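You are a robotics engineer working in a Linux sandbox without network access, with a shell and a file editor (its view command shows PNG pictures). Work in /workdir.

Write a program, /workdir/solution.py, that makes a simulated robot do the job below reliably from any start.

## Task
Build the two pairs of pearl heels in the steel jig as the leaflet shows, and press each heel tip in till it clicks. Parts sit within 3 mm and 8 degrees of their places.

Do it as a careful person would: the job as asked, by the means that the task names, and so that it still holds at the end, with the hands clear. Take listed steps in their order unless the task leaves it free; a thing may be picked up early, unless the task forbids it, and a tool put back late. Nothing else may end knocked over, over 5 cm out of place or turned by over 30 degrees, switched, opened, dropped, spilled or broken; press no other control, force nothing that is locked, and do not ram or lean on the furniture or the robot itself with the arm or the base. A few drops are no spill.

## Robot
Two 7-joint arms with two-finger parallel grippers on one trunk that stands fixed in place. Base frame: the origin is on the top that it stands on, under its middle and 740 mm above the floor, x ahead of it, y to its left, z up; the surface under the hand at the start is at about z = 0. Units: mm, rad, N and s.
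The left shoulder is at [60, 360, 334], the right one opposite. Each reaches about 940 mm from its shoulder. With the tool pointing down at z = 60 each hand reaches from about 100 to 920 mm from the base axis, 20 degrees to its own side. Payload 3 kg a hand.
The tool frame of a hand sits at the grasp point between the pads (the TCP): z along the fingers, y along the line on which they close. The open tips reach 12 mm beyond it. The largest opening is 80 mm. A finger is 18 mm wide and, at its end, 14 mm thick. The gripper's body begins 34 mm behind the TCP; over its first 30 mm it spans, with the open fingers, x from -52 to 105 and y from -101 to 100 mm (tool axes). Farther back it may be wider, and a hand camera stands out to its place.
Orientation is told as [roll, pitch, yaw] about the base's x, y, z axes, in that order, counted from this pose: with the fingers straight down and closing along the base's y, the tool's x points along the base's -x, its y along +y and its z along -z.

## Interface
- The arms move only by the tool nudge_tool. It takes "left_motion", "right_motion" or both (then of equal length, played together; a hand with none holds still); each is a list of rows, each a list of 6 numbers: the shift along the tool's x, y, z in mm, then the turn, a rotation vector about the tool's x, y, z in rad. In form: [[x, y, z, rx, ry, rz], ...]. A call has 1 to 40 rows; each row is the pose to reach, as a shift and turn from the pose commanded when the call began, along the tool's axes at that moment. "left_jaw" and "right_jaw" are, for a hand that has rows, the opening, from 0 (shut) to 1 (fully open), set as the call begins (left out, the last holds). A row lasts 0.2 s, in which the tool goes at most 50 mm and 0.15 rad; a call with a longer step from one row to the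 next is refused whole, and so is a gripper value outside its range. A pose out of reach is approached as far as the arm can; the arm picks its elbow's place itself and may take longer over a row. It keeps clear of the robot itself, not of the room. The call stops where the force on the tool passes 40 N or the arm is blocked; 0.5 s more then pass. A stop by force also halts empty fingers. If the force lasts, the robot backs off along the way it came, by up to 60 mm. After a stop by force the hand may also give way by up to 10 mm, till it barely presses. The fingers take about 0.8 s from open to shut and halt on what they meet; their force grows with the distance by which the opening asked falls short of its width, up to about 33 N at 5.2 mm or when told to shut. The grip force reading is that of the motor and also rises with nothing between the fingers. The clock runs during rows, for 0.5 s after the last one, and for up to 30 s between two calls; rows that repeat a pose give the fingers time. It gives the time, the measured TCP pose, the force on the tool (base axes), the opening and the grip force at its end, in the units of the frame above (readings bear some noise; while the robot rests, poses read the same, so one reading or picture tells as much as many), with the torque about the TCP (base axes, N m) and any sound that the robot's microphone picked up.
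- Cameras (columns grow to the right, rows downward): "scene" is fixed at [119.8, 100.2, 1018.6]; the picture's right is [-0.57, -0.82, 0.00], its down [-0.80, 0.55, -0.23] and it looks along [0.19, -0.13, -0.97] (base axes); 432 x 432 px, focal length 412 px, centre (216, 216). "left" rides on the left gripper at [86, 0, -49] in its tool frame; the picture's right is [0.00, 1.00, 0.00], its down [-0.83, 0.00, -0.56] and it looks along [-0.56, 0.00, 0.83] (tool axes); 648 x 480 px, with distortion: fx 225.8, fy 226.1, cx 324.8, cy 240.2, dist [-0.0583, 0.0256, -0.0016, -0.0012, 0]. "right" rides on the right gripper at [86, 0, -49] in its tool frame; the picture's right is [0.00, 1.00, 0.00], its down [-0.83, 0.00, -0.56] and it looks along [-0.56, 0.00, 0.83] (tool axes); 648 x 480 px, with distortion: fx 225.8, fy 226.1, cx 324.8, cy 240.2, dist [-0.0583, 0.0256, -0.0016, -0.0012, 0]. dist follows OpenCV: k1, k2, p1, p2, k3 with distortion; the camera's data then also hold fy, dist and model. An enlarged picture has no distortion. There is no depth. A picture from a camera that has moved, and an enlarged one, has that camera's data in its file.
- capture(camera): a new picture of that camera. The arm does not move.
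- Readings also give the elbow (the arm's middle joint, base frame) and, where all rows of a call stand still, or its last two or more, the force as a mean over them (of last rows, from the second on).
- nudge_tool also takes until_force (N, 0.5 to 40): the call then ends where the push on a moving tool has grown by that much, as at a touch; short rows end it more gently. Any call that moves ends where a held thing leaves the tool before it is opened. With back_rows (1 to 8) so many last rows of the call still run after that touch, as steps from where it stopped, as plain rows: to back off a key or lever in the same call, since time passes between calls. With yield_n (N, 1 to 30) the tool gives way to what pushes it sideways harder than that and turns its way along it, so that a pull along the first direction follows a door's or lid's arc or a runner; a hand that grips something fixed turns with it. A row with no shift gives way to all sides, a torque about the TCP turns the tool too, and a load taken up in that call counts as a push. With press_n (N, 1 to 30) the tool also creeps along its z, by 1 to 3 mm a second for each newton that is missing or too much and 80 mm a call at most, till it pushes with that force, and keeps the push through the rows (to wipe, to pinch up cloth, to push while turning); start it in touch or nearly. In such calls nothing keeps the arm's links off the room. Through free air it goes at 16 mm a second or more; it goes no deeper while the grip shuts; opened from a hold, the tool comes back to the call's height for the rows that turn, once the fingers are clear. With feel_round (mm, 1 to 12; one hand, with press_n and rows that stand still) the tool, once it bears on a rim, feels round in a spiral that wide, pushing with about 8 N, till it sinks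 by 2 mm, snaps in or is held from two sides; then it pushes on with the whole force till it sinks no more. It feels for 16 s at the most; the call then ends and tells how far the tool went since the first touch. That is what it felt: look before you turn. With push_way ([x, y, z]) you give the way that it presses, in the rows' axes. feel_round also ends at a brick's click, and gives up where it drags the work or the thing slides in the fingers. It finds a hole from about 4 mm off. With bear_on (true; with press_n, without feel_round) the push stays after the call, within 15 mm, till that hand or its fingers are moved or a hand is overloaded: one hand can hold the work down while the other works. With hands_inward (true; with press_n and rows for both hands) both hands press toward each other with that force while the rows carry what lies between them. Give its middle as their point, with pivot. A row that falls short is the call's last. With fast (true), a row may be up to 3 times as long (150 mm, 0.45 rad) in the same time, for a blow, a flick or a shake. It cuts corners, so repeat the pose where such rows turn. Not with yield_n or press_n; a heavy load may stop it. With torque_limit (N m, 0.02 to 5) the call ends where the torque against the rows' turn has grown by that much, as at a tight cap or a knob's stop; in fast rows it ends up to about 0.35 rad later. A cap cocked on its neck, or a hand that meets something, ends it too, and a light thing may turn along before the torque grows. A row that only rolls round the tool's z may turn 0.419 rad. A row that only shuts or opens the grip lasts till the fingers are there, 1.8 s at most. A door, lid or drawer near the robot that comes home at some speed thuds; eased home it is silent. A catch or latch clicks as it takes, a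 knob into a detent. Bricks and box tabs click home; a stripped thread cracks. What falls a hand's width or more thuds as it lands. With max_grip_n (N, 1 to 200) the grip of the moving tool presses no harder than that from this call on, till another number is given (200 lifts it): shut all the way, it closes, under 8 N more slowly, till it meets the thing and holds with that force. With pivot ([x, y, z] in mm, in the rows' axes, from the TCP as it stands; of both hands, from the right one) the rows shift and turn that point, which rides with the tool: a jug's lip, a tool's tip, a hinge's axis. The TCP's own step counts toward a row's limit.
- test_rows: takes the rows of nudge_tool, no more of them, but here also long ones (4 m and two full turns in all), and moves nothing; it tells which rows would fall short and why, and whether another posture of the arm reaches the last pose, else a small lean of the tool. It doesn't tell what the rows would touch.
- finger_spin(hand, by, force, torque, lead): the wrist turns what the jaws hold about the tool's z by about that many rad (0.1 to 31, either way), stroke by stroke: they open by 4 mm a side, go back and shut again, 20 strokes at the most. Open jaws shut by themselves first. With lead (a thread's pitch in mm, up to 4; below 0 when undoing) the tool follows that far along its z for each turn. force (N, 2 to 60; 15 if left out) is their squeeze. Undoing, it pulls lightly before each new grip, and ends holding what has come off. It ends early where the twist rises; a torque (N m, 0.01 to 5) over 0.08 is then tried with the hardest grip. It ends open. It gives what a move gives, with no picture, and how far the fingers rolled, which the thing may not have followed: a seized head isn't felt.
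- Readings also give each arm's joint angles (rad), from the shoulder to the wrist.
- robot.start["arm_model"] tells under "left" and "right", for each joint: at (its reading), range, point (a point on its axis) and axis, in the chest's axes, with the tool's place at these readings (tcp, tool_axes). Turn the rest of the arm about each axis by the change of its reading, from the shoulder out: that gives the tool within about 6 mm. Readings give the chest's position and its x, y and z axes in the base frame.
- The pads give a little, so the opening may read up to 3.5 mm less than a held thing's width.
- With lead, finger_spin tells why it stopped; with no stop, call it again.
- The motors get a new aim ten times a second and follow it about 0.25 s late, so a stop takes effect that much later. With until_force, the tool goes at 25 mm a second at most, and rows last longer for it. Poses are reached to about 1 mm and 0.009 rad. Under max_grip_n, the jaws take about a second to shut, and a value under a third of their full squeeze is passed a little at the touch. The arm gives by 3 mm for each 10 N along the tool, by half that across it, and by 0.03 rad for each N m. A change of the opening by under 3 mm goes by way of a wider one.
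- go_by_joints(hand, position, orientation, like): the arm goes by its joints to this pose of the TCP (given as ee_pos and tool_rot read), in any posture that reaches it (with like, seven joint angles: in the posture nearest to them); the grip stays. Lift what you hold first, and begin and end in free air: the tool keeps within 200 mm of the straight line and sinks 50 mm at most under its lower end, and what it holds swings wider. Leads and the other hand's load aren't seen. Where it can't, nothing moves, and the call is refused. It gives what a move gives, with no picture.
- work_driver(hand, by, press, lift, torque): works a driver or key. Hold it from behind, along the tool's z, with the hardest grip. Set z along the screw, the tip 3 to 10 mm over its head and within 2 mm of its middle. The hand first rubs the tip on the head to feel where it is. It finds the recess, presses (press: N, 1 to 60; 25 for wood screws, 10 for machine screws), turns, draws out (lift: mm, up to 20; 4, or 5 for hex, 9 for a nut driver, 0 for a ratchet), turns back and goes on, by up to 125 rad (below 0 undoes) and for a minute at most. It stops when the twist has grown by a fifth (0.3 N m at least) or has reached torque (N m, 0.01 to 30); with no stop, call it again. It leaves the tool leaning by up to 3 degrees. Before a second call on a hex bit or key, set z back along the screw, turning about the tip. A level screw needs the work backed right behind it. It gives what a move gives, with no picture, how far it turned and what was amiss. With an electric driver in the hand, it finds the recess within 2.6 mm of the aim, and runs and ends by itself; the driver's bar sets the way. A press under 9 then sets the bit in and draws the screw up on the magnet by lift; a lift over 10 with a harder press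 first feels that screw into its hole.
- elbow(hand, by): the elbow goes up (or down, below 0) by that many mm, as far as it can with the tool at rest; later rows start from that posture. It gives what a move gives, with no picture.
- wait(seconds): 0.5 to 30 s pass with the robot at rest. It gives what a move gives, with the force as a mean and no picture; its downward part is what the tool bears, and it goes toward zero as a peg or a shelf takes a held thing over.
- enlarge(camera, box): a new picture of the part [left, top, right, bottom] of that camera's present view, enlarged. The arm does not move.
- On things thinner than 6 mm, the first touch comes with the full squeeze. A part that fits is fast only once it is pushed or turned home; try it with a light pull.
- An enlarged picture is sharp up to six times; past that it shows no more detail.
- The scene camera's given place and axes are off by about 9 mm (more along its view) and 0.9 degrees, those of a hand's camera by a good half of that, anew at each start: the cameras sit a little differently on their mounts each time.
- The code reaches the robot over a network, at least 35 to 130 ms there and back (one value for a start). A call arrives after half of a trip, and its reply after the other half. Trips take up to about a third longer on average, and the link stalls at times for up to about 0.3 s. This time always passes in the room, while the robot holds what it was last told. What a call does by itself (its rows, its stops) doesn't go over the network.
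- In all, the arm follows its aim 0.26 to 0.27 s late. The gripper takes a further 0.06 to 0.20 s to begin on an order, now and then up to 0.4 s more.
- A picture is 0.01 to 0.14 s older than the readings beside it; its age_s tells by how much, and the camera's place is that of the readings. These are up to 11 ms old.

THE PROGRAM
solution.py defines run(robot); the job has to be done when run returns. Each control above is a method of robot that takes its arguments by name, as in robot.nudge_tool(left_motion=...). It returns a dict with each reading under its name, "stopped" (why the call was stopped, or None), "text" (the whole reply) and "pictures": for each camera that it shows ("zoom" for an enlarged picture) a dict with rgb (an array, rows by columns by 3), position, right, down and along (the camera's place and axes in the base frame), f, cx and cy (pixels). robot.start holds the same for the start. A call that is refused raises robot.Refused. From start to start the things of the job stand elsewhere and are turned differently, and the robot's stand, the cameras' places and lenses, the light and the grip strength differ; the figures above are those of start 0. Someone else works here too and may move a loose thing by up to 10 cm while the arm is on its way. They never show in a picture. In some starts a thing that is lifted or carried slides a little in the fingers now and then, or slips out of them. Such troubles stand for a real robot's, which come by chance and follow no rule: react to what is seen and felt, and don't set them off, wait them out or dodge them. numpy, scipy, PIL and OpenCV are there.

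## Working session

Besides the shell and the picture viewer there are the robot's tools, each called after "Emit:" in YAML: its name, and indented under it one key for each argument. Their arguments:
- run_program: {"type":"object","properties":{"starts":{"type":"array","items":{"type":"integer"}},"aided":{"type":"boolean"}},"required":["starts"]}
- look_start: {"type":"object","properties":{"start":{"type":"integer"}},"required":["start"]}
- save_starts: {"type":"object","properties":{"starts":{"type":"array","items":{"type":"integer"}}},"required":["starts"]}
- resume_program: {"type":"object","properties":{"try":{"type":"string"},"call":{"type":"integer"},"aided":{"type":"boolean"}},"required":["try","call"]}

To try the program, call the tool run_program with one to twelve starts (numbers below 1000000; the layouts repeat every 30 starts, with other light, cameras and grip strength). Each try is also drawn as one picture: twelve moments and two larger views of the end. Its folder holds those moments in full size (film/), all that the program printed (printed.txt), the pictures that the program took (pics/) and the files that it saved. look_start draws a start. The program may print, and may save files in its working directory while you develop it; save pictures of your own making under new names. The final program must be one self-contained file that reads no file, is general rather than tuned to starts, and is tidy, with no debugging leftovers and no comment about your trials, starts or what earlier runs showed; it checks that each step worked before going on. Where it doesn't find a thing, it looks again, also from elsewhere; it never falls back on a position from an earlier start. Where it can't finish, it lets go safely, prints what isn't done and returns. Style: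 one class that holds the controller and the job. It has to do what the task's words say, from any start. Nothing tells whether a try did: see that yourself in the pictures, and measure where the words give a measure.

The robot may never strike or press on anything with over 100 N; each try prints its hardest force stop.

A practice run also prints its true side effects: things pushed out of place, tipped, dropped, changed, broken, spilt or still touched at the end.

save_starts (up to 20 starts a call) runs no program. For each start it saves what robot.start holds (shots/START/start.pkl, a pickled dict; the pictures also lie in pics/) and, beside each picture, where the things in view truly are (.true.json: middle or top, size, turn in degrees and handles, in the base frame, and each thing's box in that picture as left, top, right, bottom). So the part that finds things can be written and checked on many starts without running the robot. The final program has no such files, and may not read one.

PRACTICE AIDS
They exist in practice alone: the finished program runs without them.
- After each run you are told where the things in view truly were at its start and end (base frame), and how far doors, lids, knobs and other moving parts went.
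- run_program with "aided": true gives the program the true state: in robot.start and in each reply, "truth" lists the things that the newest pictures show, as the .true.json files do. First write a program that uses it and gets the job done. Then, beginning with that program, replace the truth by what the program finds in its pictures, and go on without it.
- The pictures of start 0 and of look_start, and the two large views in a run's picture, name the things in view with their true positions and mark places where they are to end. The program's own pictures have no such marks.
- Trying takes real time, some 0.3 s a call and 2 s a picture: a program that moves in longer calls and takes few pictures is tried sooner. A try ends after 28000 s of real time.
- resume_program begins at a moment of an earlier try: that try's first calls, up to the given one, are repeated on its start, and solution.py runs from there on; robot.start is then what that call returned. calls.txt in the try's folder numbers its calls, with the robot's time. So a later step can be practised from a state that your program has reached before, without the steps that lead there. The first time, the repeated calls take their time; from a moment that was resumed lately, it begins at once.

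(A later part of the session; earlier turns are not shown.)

View /workdir/runs/026_start17/film.png

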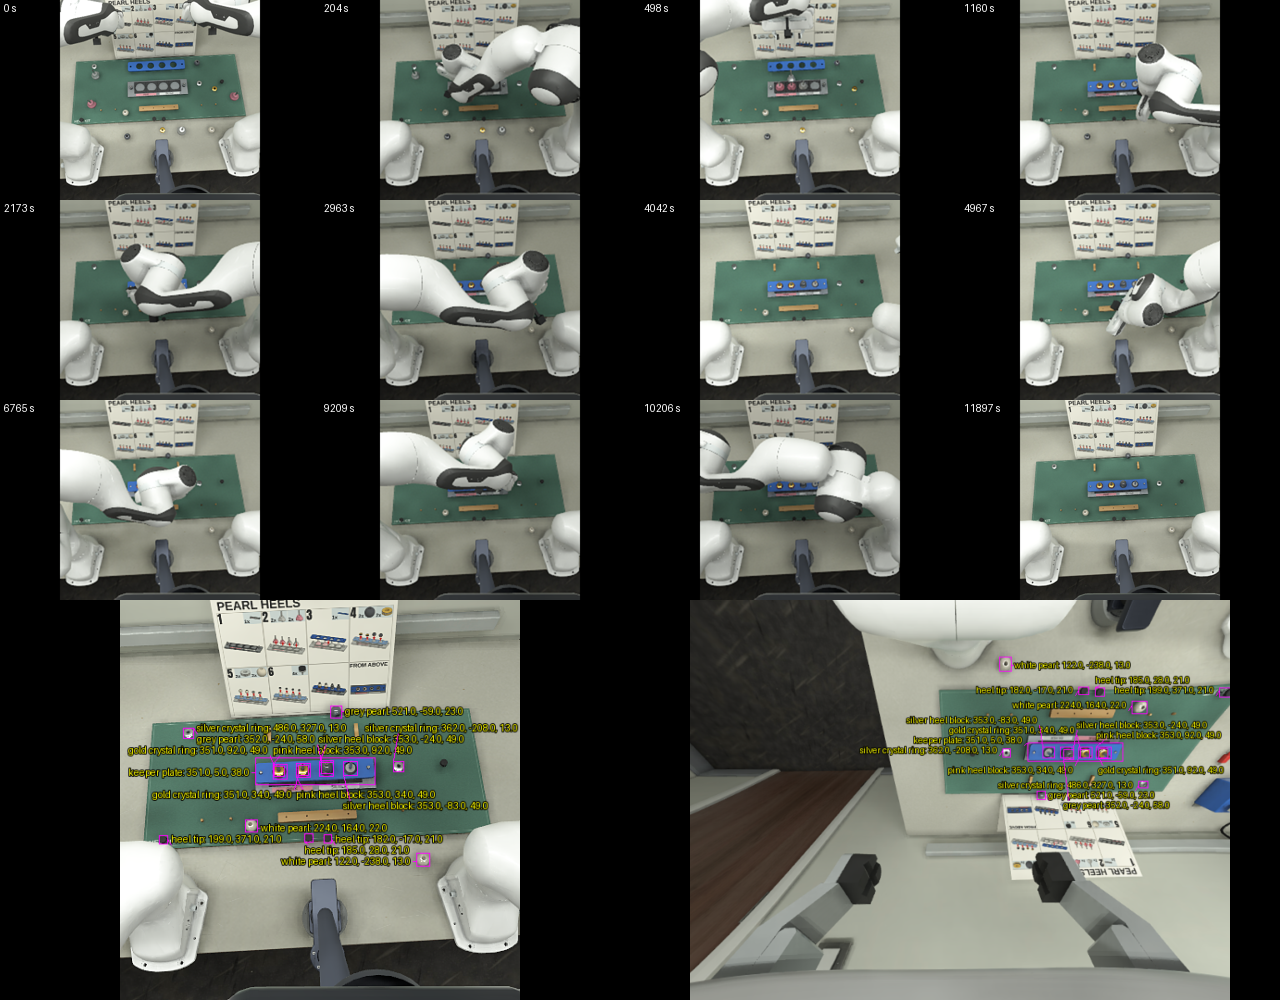

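```bash
cd /workdir; cat mk.sh; wc -l src/*.py; cat src/90_job.py
```

```text
#!/bin/bash
# usage: mk.sh [extra dev files...]
cd /workdir; cat src/*.py "$@" > solution.py; python -c "import ast;ast.parse(open('solution.py').read())"; wc -l solution.py
    75 src/00_head.py
    82 src/10_geom.py
   221 src/20_contour.py
   161 src/25_models.py
   290 src/30_detect.py
   256 src/40_arm.py
   114 src/45_grips.py
   271 src/50_core.py
   139 src/60_find.py
   323 src/70_pick.py
   150 src/80_place.py
   111 src/90_job.py
  2193 total

    # ------------------------------------------------------------ the job

    def jig_guesses(self):
        """Where the jig seems to be: to the scene camera, as the arms stand and with both parked, then to the hands."""
        picture = self.reading['pictures']['scene']
        yield spot_jig(make_view(picture, camera_pose(picture)))[1]
        for hand in HANDS:
            self.use(hand)
        picture = self.robot.capture(camera='scene')['pictures']['scene']
        yield spot_jig(make_view(picture, camera_pose(picture)))[1]
        for hand, y in zip(HANDS, (200, -200)):
            self.use(hand)
            if self.stand_over(hand, np.array([350, y, 0]), 480):
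                yield spot_jig(self.look(hand, np.array([350, y, 0]), 450))[1]

    def get_ready(self):
        """Find the jig, calibrate the hands' cameras on it and take stock of the bench."""
        for self.jig in self.jig_guesses():
            for hand in HANDS:
                self.rise(hand, 380)
            for hand in HANDS[::-1 if self.jig[1, 3] > 0 else 1]:
                self.use(hand)
                self.calibrate(hand)
                log(hand, hand in self.mat, self.jig[:3, 3], turn_vector(self.jig[:3, :3]) * 1000)
            if self.mat:
                self.use(self.hand if self.hand in self.mat else next(iter(self.mat)))
                self.find_keeper(self.hand)
                return self.take_stock()
        raise Setback('the jig is not found')

    def attempt(self, step):
        """Go on with a step from where it stands."""
        if self.held and (self.held.kind, self.held.colour) != (step.kind, step.colour):
            self.set_down()
        if step.thing is None and self.held is None:
            self.fetch(step)
            checkpoint(self, 'taken')
        if self.held:
            self.put(step)
            if not self.confirm(step, True):
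                raise Setback(f'the {step.colour} {step.kind} is not seen in its place')
        if step.thing and step.kind == 'tip':
            self.press(step)
        step.done = step.thing is not None

    def recover(self, step, afresh):
        """After a setback: get the hand clear, put down what it holds badly, and look for whatever has gone astray.

        afresh: no earlier finding of a loose part is trusted any more.
        """
        hand, place = self.hand, self.tool(self.hand)[:3, 3]
        if self.held and self.opening(hand) < 2:
            self.forget([self.held])
            self.held = None
        self.rise(hand)
        if self.held:
            self.held.setbacks += 1
            if self.held.setbacks < 2 and self.held.grip_known and not afresh:
                return
            self.set_down()
        near_seat = np.linalg.norm((place - self.target(step)[:3, 3])[:2]) < 60
        if step.thing is None and (near_seat or afresh):
            self.confirm(step, False)
        if afresh:
            self.forget([thing for thing in self.loose() if thing.kind in SHAPES])
        self.take_stock(place)

    def carry_out(self, step):
        """Work at a step till it is done; a setback is followed by a new attempt."""
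        setback, self.barred = None, {hand: [] for hand in HANDS}
        for count in range(ATTEMPTS):
            try:
                if setback:
                    self.recover(step, count % 5 == 0)
                setback = None
                self.attempt(step)
            except (Setback, self.robot.Refused) as trouble:
                setback = trouble
                log('SETBACK', trouble)
                print(f'Setback: {trouble}.')
            if step.done:
                return
        raise Setback(f'the {step.colour} {step.kind} could not be put in')

    def stand_clear(self):
        """Put down whatever is held and park the arms."""
        try:
            if self.hand:
                self.rise(self.hand)
            if self.held:
                self.set_down()
            for hand in sorted(HANDS, key=lambda one: one == self.hand):
                self.use(hand)
        except (Setback, self.robot.Refused) as trouble:
            print(f'The hands are not quite clear: {trouble}.')

    def build(self):
        try:
            self.get_ready()
            for step in self.steps:
                self.carry_out(step)
        except (Setback, self.robot.Refused) as trouble:
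            print(f'Stopped: {trouble}.')
        self.stand_clear()
        left = [f'{step.colour} {step.kind}' for step in self.steps if not step.done]
        print(f'Not done: {", ".join(left)}.' if left else 'Both pairs of heels are built, and all four tips are pressed home.')


def run(robot):
    HeelBuilder(robot).build()
```

```bash
cd /workdir; cat src/60_find.py
```

```text
    # ------------------------------------------------------------ keeping track of the loose things

    def loose(self, kind=None, colour=None):
        return [thing for thing in self.things if not thing.placed and thing is not self.held
                and kind in (None, thing.kind) and colour in (None, thing.colour)]

    def forget(self, things):
        self.things = [thing for thing in self.things if not any(thing is other for other in things)]

    def examine(self, hand, point, radius, kinds=tuple(SHAPES), supports=None):
        """Look closely for a part round a point and note it. Returns it, with the picture as its view, or None."""
        supports = supports or [mat_solid(self.jig)]
        view = self.look(hand, point, radius + 22 + 12 * (kinds == ('block',)))
        fixed = fixtures(self.jig) + robot_feet(self.arms.values()) + [
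            solid for thing in self.things if thing.placed or thing.kind == 'keeper' for solid in solids_of(thing.kind, thing.pose)]
        found = identify(view, point, radius, kinds, supports, fixed)
        if found is None:
            return None
        middle = middle_of(found.kind, found.pose)
        rivals = [thing for thing in self.loose() if thing.kind in SHAPES and np.linalg.norm(
            (middle_of(thing.kind, thing.pose) - middle)[:2]) < 17]
        if any(thing.kind != found.kind and thing.merit > found.merit and support(view, thing.kind, thing.pose, 0.5) > 0.4 for thing in rivals):
            return None
        self.forget(rivals)
        earlier = [thing.pose for thing in rivals if thing.kind == found.kind and thing.turn_known
                   and np.linalg.norm(thing.pose[:3, 3] - found.pose[:3, 3]) < 3]
        found.pose, found.turn_known = settle_turn(view, found.kind, found.pose, *earlier[:1])
        found.colour, found.placed, found.view = colour_of(view, found, self.mat[hand]), False, view
        found.supports, found.tries = supports, max([thing.tries for thing in rivals], default=0)
        found.range = np.linalg.norm(view.pose[:3, 3] - middle)
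        self.things.append(found)
        return found

    def look_closer(self, things):
        """Measure from near by those of the parts that have been seen only from afar. Tells whether there were any."""
        distant = [thing for thing in things if thing.range > 240]
        for thing in distant:
            middle, thing.range = middle_of(thing.kind, thing.pose), 0
            if self.stand_over(self.hand, middle, 190, (0.3, 0, 1), spread=0.8):
                self.scan(self.hand, middle, 110)
                self.forget([] if self.examine(self.hand, middle, 12, (thing.kind,), thing.supports) else [thing])
        return bool(distant)

    def scan(self, hand, point, radius):
        """Bring the list of loose parts up to date round a point."""
        view = self.look(hand, point, radius)
        standing = robot_feet(self.arms.values())
        for thing in self.loose():
            middle = middle_of(thing.kind, thing.pose)
            corners = middle + np.array([(20, 0, 0), (-20, 0, 0), (0, 20, 0), (0, -20, 0)])
            if thing.kind in SHAPES and unhidden(view, corners).all() and support(view, thing.kind, thing.pose, 0.8) < 0.3:
                column, row = project(view, middle).astype(int)
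                if not outline_mask(view, self.kit_solids(thing) + standing, 10)[row, column]:
                    self.forget([thing])
        examined = []
        for pixel in busy_spots(view, self.jig, self.kit_solids() + standing):
            spot = on_level(view, pixel, 15)
            if abs(spot - point)[:2].max() > radius or any(np.linalg.norm(spot - other) < 12 for other in self.blemishes):
                continue
            for reach in (26, 11):
                if outline_mask(view, examined, 5)[pixel[1], pixel[0]]:
                    break
                found = self.examine(hand, spot, reach)
                if found is None:
                    self.blemishes.append(spot)
                    break
                examined += solids_of(found.kind, found.pose)

    def missing(self):
        """The kinds and colours of which the kit has more than are accounted for."""
        sure = [(thing.kind, thing.colour) for thing in self.things if thing.trust > SURE]
        return [sort for sort, count in KIT.items() if sure.count(sort) < count]

    def survey(self, hand, side=UP, near=None):
        """Scan the bench, field by field, till the kit is complete; first round the point `near`."""
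        self.blemishes = []
        fields = carry(self.jig, np.array([(x, y, 10.0) for k, y in enumerate((-337, -112, 112, 337)) for x in (-190, 55)[::1 - 2 * (k % 2)]]))
        if near is not None:
            near = np.r_[near[:2], 10.0]
            fields = np.vstack([near, fields[np.argsort(np.linalg.norm(fields - near, axis=1))]])
        for point in fields:
            if self.missing() and self.stand_over(hand, point, 340, side):
                self.scan(hand, point, 160)

    def second_look(self, hand, thing, side):
        """Whether a part also shows from another side than that on which it was found; its pose gains by it."""
        middle = middle_of(thing.kind, thing.pose)
        for across in (1, -1) if side[1] <= 0 else (-1, 1):
            if self.stand_over(hand, middle, 220, np.add(side, (-0.45, 0.5 * across, 0)), spread=0.25):
                view = self.look(hand, middle, VIEW_RADIUS[thing.kind] + 8)
                found = best_fit([thing.view, view], thing.kind, thing.pose, resting(thing.kind, thing.supports, 3))
                view.fits = [(thing.kind, found.pose)]
                log('second', thing.kind, thing.pose[:3, 3], thing.pose[:3, 2], 'trust %.2f share %.2f sup %.2f %.2f' % (thing.trust, found.share, support(thing.view, thing.kind, found.pose, 0.4), support(view, thing.kind, found.pose, 0.4)))
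                if found.share > 0.42 and all(support(one, thing.kind, found.pose, 0.4) > 0.33 for one in (thing.view, view)):
                    thing.pose = settle_turn(view, thing.kind, found.pose, thing.pose)[0]
                    thing.trust = max(thing.trust, SURE + 0.05)
                    return True
        return False

    def search_tops(self, hand, side):
        """Look for missing parts on top of the jig, the rack and the keeper, where a scan takes no notice of them."""
        base, nest, rack = fixtures(self.jig)[:3]
        plates = [solids_of('keeper', thing.pose)[0] for thing in self.things if thing.kind == 'keeper']
        supports = [mat_solid(self.jig), base, nest, rack] + plates
        for top in [base, rack] + plates[:len(self.loose('keeper'))]:
            kinds = tuple(sorted({kind for kind, _ in self.missing()}))
            if not (kinds and self.stand_over(hand, top.pose[:3, 3], 300, side)):
                continue
            ys = np.linspace(20 - top.half[1], top.half[1] - 20, int(top.half[1] / 24))
            points = carry(top.pose, np.outer(ys, (0, 1, 0)))
            points[:, 2] = ground_height(supports, points) + 8
            finds = [self.examine(hand, point, np.hypot(top.half[0], 26), kinds, supports) for point in points]
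            self.forget([thing for thing in self.loose() if any(thing is found for found in finds)
                         and not (thing.trust > 0.38 and self.second_look(hand, thing, side))])

    def take_stock(self, near=None):
        """Look over the bench till the kit is complete, if need be from several sides and with both hands."""
        hands = sorted(self.mat, key=lambda hand: hand != self.hand)
        for count, side in enumerate(SURVEY_SIDES):
            if not self.missing():
                return
            if count:
                self.forget([thing for kind, _ in self.missing() for thing in self.loose(kind)])
            self.use(hands[count % len(hands)])
            self.survey(self.hand, side, near)
            self.search_tops(self.hand, side)

    def find_keeper(self, hand):
        for side in ((-0.3, 0, 1), (-0.2, 0.5, 1), (-0.2, -0.5, 1)):
            point = carry(self.jig, np.array([(90, 0, 25.0)]))[0]
            if self.stand_over(hand, point, 360, side):
                found = locate_keeper(self.look(hand, point, 230), self.jig)
                if found:
                    self.forget(self.loose('keeper'))
                    found.colour, found.placed, found.trust, found.tries = 'blue', False, 1.0, 0
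                    self.things.append(found)
                    return found
        raise Setback('the keeper is not found')
```

```bash
cd /workdir; cat src/70_pick.py
```

```text
    # ------------------------------------------------------------ picking up

    def target(self, step):
        """Where a step's part is to end: in the jig, or on the tube of the block that stands there."""
        pose = self.jig @ frame((0, step.y, step.height))
        if step.kind not in ('block', 'keeper'):
            pose[:2, 3] = self.steps[POCKET_YS.index(step.y)].thing.pose[:2, 3]
        return pose

    def crowding(self, tools, ways, opening, without):
        """A cost for tool poses where the hand has little room on its way in; infinite where it has none."""
        balls = np.vstack([HAND_BALLS + (0, 0, 0, 2.5), finger_balls(opening)])
        centres = carry(tools, balls[:, :3])
        ground = room_gaps([mat_solid(self.jig)], centres, balls[:, 3], 0, 2)
        solids = self.kit_solids(without) + surroundings(self.jig) + robot_feet(self.arms.values())
        path = centres + np.array([0, 12, 30, 60])[:, None, None, None] * np.reshape(ways, (-1, 1, 3))
        gaps = room_gaps(solids, path.reshape((-1,) + centres.shape[1:]), balls[:, 3], -40, 9).reshape(4, -1).min(0)
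        return np.where((ground > 0.6) & (gaps > 1.2), 1.5 * (1 - gaps / 9) ** 2, np.inf)

    def best_placing(self, hand, step, thing, grip, near=None):
        """The best tool pose at which to put a held thing in its place, with its posture and cost."""
        tools = placings(step.kind, self.target(step), grip)
        released = shifted(tools, UP * (PIN_LENGTH / 2 if step.kind == 'tip' else 0))
        costs = self.crowding(released, UP, width_of(step.kind) + 8, thing)
        joints, lift = np.zeros((len(tools), 7)), UP * (HOVER - step.height - lowest_point(step.kind))
        clear = np.isfinite(costs)
        if clear.any():
            joints[clear], effort = self.postures(hand, tools[clear], PARKED, lift)
            costs[clear] += effort + (0 if near is None else 0.2 * np.linalg.norm((joints[clear] - near) * JOINT_WEIGHTS, axis=1))
        k = costs.argmin()
        return Record(tool=tools[k], hover=shifted(tools[k], lift), joints=joints[k], cost=costs[k])

    def clear_grasps(self, thing, anyhow=False):
        """For each direction of the hand, the best grasp of a part that has room; cheapest first.

        anyhow: the grasp need not suit the part's place, so a pearl may be held by any two sides.
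        """
        if thing.kind == 'keeper':
            plans = keeper_grasps(thing, self.jig)
            for plan in plans:
                plan.cost += self.crowding(plan.tool[None], way_up(plan.tool), plan.opening, thing)[0]
            return sorted([plan for plan in plans if np.isfinite(plan.cost)], key=lambda plan: plan.cost)
        pose = frame(thing.pose[:3, 3]) if anyhow and thing.kind == 'pearl' else thing.pose
        waiting, best = grasps(thing.kind, pose, self.columns), {}
        while waiting:
            batch, waiting = waiting[:150], waiting[150:]
            tools = np.array([plan.tool for plan in batch])
            roomy, tight = (self.crowding(tools, way_up(tools), width_of(thing.kind) + play, thing) for play in (14, 6))
            for plan, wide, narrow in zip(batch, roomy, tight + 0.7):
                plan.cost, plan.opening = plan.cost + min(wide, narrow), width_of(thing.kind) + (14 if wide <= narrow else 6)
                if np.isfinite(plan.cost):
                    best[plan.lean, plan.spin] = min(best.get((plan.lean, plan.spin), plan), plan, key=lambda one: one.cost)
            waiting = [plan for plan in waiting if plan.cost + 0.2 < getattr(best.get((plan.lean, plan.spin)), 'cost', np.inf)]
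        return sorted(best.values(), key=lambda plan: plan.cost)

    def best_grasp(self, hand, step, thing, plans):
        """Out of these grasps, the best for a hand that is to do the step, if one is given; None where none will do."""
        best, placing_costs = Record(cost=np.inf), {}
        for first in range(0, len(plans), 48):
            batch = plans[first:first + 48]
            if batch[0].cost + 0.6 > best.cost:
                break
            tools = np.array([plan.tool for plan in batch])
            joints, effort = self.postures(hand, tools, PARKED, way_up(tools) * HOVER)
            costs = [plan.cost for plan in batch] + effort + 0.2 * np.linalg.norm((joints - self.joints(hand)) * JOINT_WEIGHTS, axis=1)
            for k in np.argsort(costs)[:12]:
                plan = batch[k]
                key = plan.lean, plan.spin if thing.kind in ('block', 'keeper') else 0
                if costs[k] < best.cost - 0.1 and key not in placing_costs:
                    placing_costs[key] = self.best_placing(hand, step, thing, inverse(plan.tool) @ thing.pose).cost if step else 0
                if costs[k] + placing_costs.get(key, np.inf) < best.cost:
                    best = Record(hand=hand, thing=thing, tool=plan.tool, hover=shifted(plan.tool, way_up(plan.tool) * HOVER),
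                                  opening=plan.opening, joints=joints[k], cost=costs[k] + placing_costs[key])
        return best if np.isfinite(best.cost) else None

    def hover(self, hand, plan):
        """Bring the tool over a planned pose, and make sure that the arm can go down to it."""
        near = abs(plan.joints - self.joints(hand)).max() < 0.35 and self.reaches(hand, [plan.hover])
        arrived = self.glide(hand, plan.hover) is None if near else self.travel(hand, plan.joints, plan.hover)
        if not (arrived and self.reaches(hand, [plan.tool])):
            self.barred[hand].append(plan.tool)
            raise Setback(f'the {hand} hand does not get there that way')

    def choose_grasp(self, things, step):
        """The best grasp of any of these things, preferring the hand that is at work."""
        plans = []
        choices = [(thing, self.clear_grasps(thing, step is None)) for thing in things]
        for hand in sorted(self.mat, key=lambda one: one != self.hand):
            for thing, clear in choices:
                extra = 1.0 * (hand != self.hand) + 20 * max(0.5 - thing.trust, 0) + 1.5 * thing.tries
                reach = max(np.linalg.norm(pose[:3, 3] - self.arms[hand].base) for pose in [thing.pose] + ([self.target(step)] if step else []))
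                if clear and reach < 860 and all(plan.cost > clear[0].cost + extra + 0.6 for plan in plans):
                    plan = self.best_grasp(hand, step, thing, clear)
                    if plan:
                        plan.cost += extra
                        plans.append(plan)
        return min(plans, key=lambda plan: plan.cost, default=None)

    def find_again(self, hand, known):
        """Measure a part anew from where the hand is."""
        thing = self.examine(hand, middle_of(known.kind, known.pose), 12, (known.kind,), known.supports)
        if thing is None or thing.trust < SURE:
            self.forget([known, thing])
            raise Setback(f'the {known.colour} {known.kind} is no longer there')
        return thing

    def take(self, things, step=None):
        """Pick up one of these parts, in a way that suits the step if one is given. Tells whether there was a way."""
        plan = self.choose_grasp(things, step)
        if plan is None:
            return False
        hand, known = plan.hand, plan.thing
        name = f'the {known.colour} {known.kind}'
        self.use(hand)
        self.hover(hand, plan)
        known.tries += 1
        middle = middle_of(known.kind, known.pose)
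        self.scan(hand, middle, 130)
        thing = self.find_again(hand, known)
        for _ in range(3):
            flat_side = unit(thing.pose[:3, :3] @ (-0.6, 0, 0.4) + 0.7 * UP)
            if step and not thing.turn_known and self.stand_over(hand, middle, 200, flat_side, spread=0.45):
                thing = self.find_again(hand, thing)
        plan = self.best_grasp(hand, step, thing, self.clear_grasps(thing, step is None))
        if plan is None or thing.colour != known.colour:
            raise Setback(f'{name} is not as it seemed')
        way = way_up(plan.tool)
        self.hover(hand, plan)
        if self.glide(hand, shifted(plan.tool, way * 45), 5, plan.opening, until_force=10):
            raise Setback(f'the way down to {name} is not free')
        before = middle_of(thing.kind, thing.pose)
        view = self.look(hand, before, VIEW_RADIUS[thing.kind])
        thing.pose = refit([thing.view, view], thing)
        view.fits = thing.view.fits = [(thing.kind, thing.pose)]
        log('take', thing.kind, thing.colour, 'trust %.2f sup %.2f' % (thing.trust, support(view, thing.kind, thing.pose, 0.8)), before, middle_of(thing.kind, thing.pose) - before, thing.pose[:3, 2], 'cost %.2f' % plan.cost, thing.turn_known)
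        if support(view, thing.kind, thing.pose, 0.8) < 0.13:
            self.forget([thing])
            raise Setback(f'{name} has moved')
        self.close_on(hand, shifted(plan.tool, middle_of(thing.kind, thing.pose) - before), way, width_of(thing.kind))
        self.lift(hand, thing, way)
        return True

    def close_on(self, hand, tool, way, width):
        """Go down to a grasp pose and shut the fingers on something of that width."""
        self.glide(hand, self.approach(hand, tool, way, (22, 14, 7)), 2, until_force=5)
        log('at', (self.tool(hand) - tool)[:3, 3])
        if np.linalg.norm(self.tool(hand)[:3, 3] - tool[:3, 3]) > 3:
            raise Setback('the fingers met something')
        opening = self.opening(hand)
        stopped = self.set_fingers(hand, 0)
        if stopped or self.reading[f'{hand}_finger_force'] < 5 or not -5.8 < self.opening(hand) - width < 2.5:
            self.set_fingers(hand, opening)
            raise Setback('the fingers missed')

    def lift(self, hand, thing, way):
        self.held, thing.grip = thing, inverse(self.tool(hand)) @ thing.pose
        thing.width, thing.grip_known, thing.setbacks = self.opening(hand), True, 0
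        thing.grip[1, 3] -= middle_of(thing.kind, thing.grip)[1]
        start = self.aim[hand]
        if self.nudge(hand, [shifted(start, way * rise) for rise in np.r_[2, 5, 10, np.linspace(18, HOVER, 7)]]):
            raise Setback(f'the {thing.kind} does not come free')

    def free_places(self, thing):
        """Tool poses at which a held part could be set down, and what speaks against each."""
        if thing.kind == 'keeper':
            tools = placings('keeper', self.jig @ frame((KEEPER_EDGE + 2, 0, SPACER_TOP + KEEPER_HALF[2])), thing.grip)
            return tools, np.zeros(len(tools))
        grid = np.array([(x, y, MAT_TOP) for x in range(-120, 101, 20) for y in range(-340, 341, 20)], float)
        spots = carry(self.jig, grid)
        room = room_gaps(self.kit_solids(), spots[:, None] + UP * 6, np.zeros(1), -100, 80)
        reach = np.min([abs(np.linalg.norm(spots - self.arms[hand].base, axis=1) - 480) for hand in self.mat], 0)
        costs = np.maximum(80 - room, 0) / 12 + np.linalg.norm(spots - self.tool(self.hand)[:3, 3], axis=1) / 400 + (abs(grid[:, 0]) + reach) / 200
        some = np.argsort(costs)[:48:3]
        tools = frame(spots[some])[:, None] @ resting_tools(thing.kind, thing.grip)
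        return tools.reshape(-1, 4, 4), np.repeat(costs[some], tools.shape[1])

    def set_down(self):
        """Put the held thing down where there is room, so that it can be taken anew."""
        hand, thing = self.hand, self.held
        tools, costs = self.free_places(thing)
        costs += self.crowding(tools, UP, width_of(thing.kind) + 9, thing)
        k = self.travel_to_best(hand, shifted(tools, UP * HOVER), costs + self.postures(hand, tools)[1])
        if k is None:
            raise Setback(f'there is no room to put the {thing.kind} down')
        if not self.glide(hand, shifted(tools[k], UP * 20), 5, until_force=8):
            self.glide(hand, shifted(tools[k], -UP * (3 if thing.grip_known else 15)), 1.5, until_force=4)
        self.held = None
        self.forget([thing])
        self.set_fingers(hand, self.opening(hand) + 10)
        self.rise(hand)
        if thing.kind != 'keeper':
            self.take_stock(tools[k][:3, 3])

    def best_drag(self, hand, thing):
        """The best way for a fingertip to draw a part along the ground, to where it has more room."""
        middle, mat = middle_of(thing.kind, thing.pose), [mat_solid(self.jig)]
        ground = ground_height(mat, middle[None])[0]
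        shifts = spins(24)[:, :3, 0] * DRAG
        track = middle + shifts[:, None] * np.linspace(1 / 3, 1, 3)[:, None]
        gaps = [room_gaps(self.kit_solids(thing), track[:, k:], np.zeros(3 - k), -100, 60) - radius_of(thing.kind) for k in (0, 2)]
        room = np.minimum(gaps[1] + 10, np.linalg.norm(track[:, 2:, :2] - self.columns[:, :2], axis=2).min(1) - 125)
        room[(gaps[0] < 0) | (ground_height(mat, track[:, 2]) != ground)] = -np.inf
        tools = fingertip_poses(np.r_[middle[:2], thing.pose[2, 3] + resting_height(thing.kind, -thing.pose[None, :3, 2])[0]])
        tools = tools[hull_gaps(tools, self.columns) > LEAST_GAP]
        best = Record(cost=np.inf)
        for way in np.argsort(-room)[:4 * bool(len(tools))]:
            ends = shifted(tools, shifts[way])
            costs = self.crowding(tools, UP, WIDE_OPEN, thing) + self.crowding(ends, UP, WIDE_OPEN, thing) + max(35 - room[way], 0) / 3
            clear = np.flatnonzero(np.isfinite(costs))
            if len(clear):
                joints, effort = self.postures(hand, tools[clear], PARKED, UP * HOVER)
                costs = costs[clear] + np.maximum(effort, self.postures(hand, ends[clear], PARKED, UP * HOVER)[1])
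                if costs.min() < best.cost:
                    tool = tools[clear[costs.argmin()]]
                    best = Record(hand=hand, thing=thing, tool=tool, hover=shifted(tool, UP * HOVER), shift=shifts[way],
                                  joints=joints[costs.argmin()], cost=costs.min())
        return best

    def drag(self, things):
        """Draw one of these parts out of its corner, with a fingertip pressed lightly on it."""
        plan = min((self.best_drag(hand, thing) for hand in self.mat for thing in things), key=lambda plan: plan.cost)
        if not np.isfinite(plan.cost):
            raise Setback(f'there is no way to take the {things[0].colour} {things[0].kind}')
        log('drag', plan.cost, plan.hand, plan.shift, plan.tool[:3, 2], plan.thing.pose[:3, 3], hull_gaps(plan.tool[None], self.columns))
        hand, known = plan.hand, plan.thing
        self.use(hand)
        self.hover(hand, plan)
        self.set_fingers(hand, WIDE_OPEN)
        thing = self.find_again(hand, known)
        tool = shifted(plan.tool, (middle_of(thing.kind, thing.pose) - middle_of(known.kind, known.pose)) * (1, 1, 0))
        self.forget([thing])
        if not self.glide(hand, shifted(tool, UP * 25), 5, until_force=8):
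            self.glide(hand, shifted(self.approach(hand, tool, UP, (14, 8, 4)), -UP * 3), 1.2, until_force=3)
            down = (-UP @ self.aim[hand][:3, :3]).tolist()
            self.nudge(hand, [self.aim[hand]] * 4 + list(line_of_poses(self.aim[hand], shifted(self.aim[hand], plan.shift), 2)),
                       press_n=4, push_way=down)
            self.aim[hand] = self.tool(hand)
        self.rise(hand)
        self.take_stock(thing.pose[:3, 3])

    def shift_part(self, things):
        """Move one of these parts to a free spot, or else a part that crowds them."""
        middles = np.array([middle_of(thing.kind, thing.pose) for thing in things])
        neighbours = [thing for thing in self.loose() if thing.kind in SHAPES
                      and 1 < np.linalg.norm(middles - middle_of(thing.kind, thing.pose), axis=1).min() < 90]
        if self.take(things) or self.take(neighbours):
            self.set_down()
        else:
            self.drag(things)

    def study_keeper(self, hand, keeper):
        """Measure the lying keeper's pose from where the hand is."""
        view = self.look(hand, keeper.pose[:3, 3], 130)
        found = fit_keeper(view, keeper.pose, keeper.pose, (3, 2) + FINE, 1.4)
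        if found is None:
            raise Setback('the keeper has moved')
        keeper.pose = found.pose
        view.fits = [('keeper', found.pose)]
        log('keeper', (inverse(self.jig) @ found.pose)[:3, 3], turn_vector(found.pose[:3, :3] @ self.jig[:3, :3].T) * 1000, found.share)

    def draw_keeper(self, hand, keeper, goal):
        """Bring the keeper to where a hand can take it across; it is pinched between its middle holes."""
        tools = keeper.pose @ frame(UP * max(9, MAT_TOP + 14 - keeper.pose[2, 3])) @ spins(2) @ frame(rotation=TOOL_DOWN)
        k = self.travel_to_best(hand, shifted(tools, UP * HOVER), self.crowding(tools, UP, 44, keeper))
        if k is None:
            raise Setback('the keeper cannot be reached')
        grip = inverse(tools[k]) @ keeper.pose
        self.set_fingers(hand, 44)
        self.study_keeper(hand, keeper)
        self.close_on(hand, keeper.pose @ inverse(grip), UP, KEEPER_WEB)
        gap = (keeper.pose - goal)[:3]
        if abs(gap[:, 3] / (30, 20, 2)).max() > 1 or angle_between(keeper.pose[:3, 2], UP) > 0.03 or abs(keeper.pose[:3, 1] @ goal[:3, 0]) > 0.02:
            self.lift(hand, keeper, UP)
            return self.set_down()
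        for _ in range(2):
            self.glide(hand, shifted(self.aim[hand], (goal - self.tool(hand) @ grip)[:3, 3] * (1, 1, 0)), 3, until_force=15)
        keeper.pose = shifted(keeper.pose, (self.tool(hand) @ grip - keeper.pose)[:3, 3] * (1, 1, 0))
        self.set_fingers(hand, 44)
        self.glide(hand, shifted(self.aim[hand], UP * HOVER), 12)
        self.study_keeper(hand, keeper)

    def fetch_keeper(self, step):
        """Take the keeper; or else clear the way for that by one move."""
        self.use(min(self.mat, key=lambda hand: abs(np.linalg.norm(self.jig[:3, 3] - self.arms[hand].base) - 450) - 100 * (hand == self.hand)))
        keeper = self.find_keeper(self.hand)
        self.scan(self.hand, keeper.pose[:3, 3], 200)
        plan = self.choose_grasp([keeper], step)
        if plan is None:
            goal = self.jig @ frame((KEEPER_EDGE, 0, SPACER_TOP + KEEPER_HALF[2]))
            balls = np.vstack([balls_of('keeper'), [(-x, 0, z, 10) for x in (38, 46) for z in (4, 18)]])
            in_the_way = [thing for thing in self.loose() if thing.kind in SHAPES
                          and room_gaps(solids_of(thing.kind, thing.pose), carry(goal[None], balls[:, :3]), balls[:, 3])[0] < 1]
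            if in_the_way:
                return self.shift_part(in_the_way)
            self.draw_keeper(self.hand, keeper, goal)
            plan = self.choose_grasp(self.loose('keeper'), step)
        if plan:
            log('keeper plan', plan.cost, plan.opening, (inverse(self.jig) @ plan.tool)[:3, 3], plan.tool[:3, 2])
            hand, grip = plan.hand, inverse(plan.tool) @ keeper.pose
            self.use(hand)
            self.hover(hand, plan)
            self.set_fingers(hand, plan.opening)
            self.study_keeper(hand, keeper)
            self.close_on(hand, keeper.pose @ inverse(grip), way_up(plan.tool), width_of('keeper'))
            self.lift(hand, keeper, way_up(plan.tool))

    def fetch(self, step):
        """Take a part for the step; or else move one so that it can be taken."""
        sort = step.kind, step.colour
        if sort in self.missing() and not self.loose(*sort):
            self.take_stock()
        strays = [thing for thing in self.loose() if thing.kind in SHAPES
                  and (abs(middle_of(thing.kind, inverse(self.jig) @ thing.pose)[:2]) < (50, 160)).all()]
        things = [thing for thing in strays or self.loose() if (thing.kind, thing.colour) == sort]
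        if strays and not things:
            return self.shift_part(strays)
        if step.kind == 'keeper':
            return self.fetch_keeper(step)
        if not things:
            raise Setback(f'no {step.colour} {step.kind} is found')
        if not self.take(things, step) and not self.look_closer(things):
            self.shift_part(things)
```

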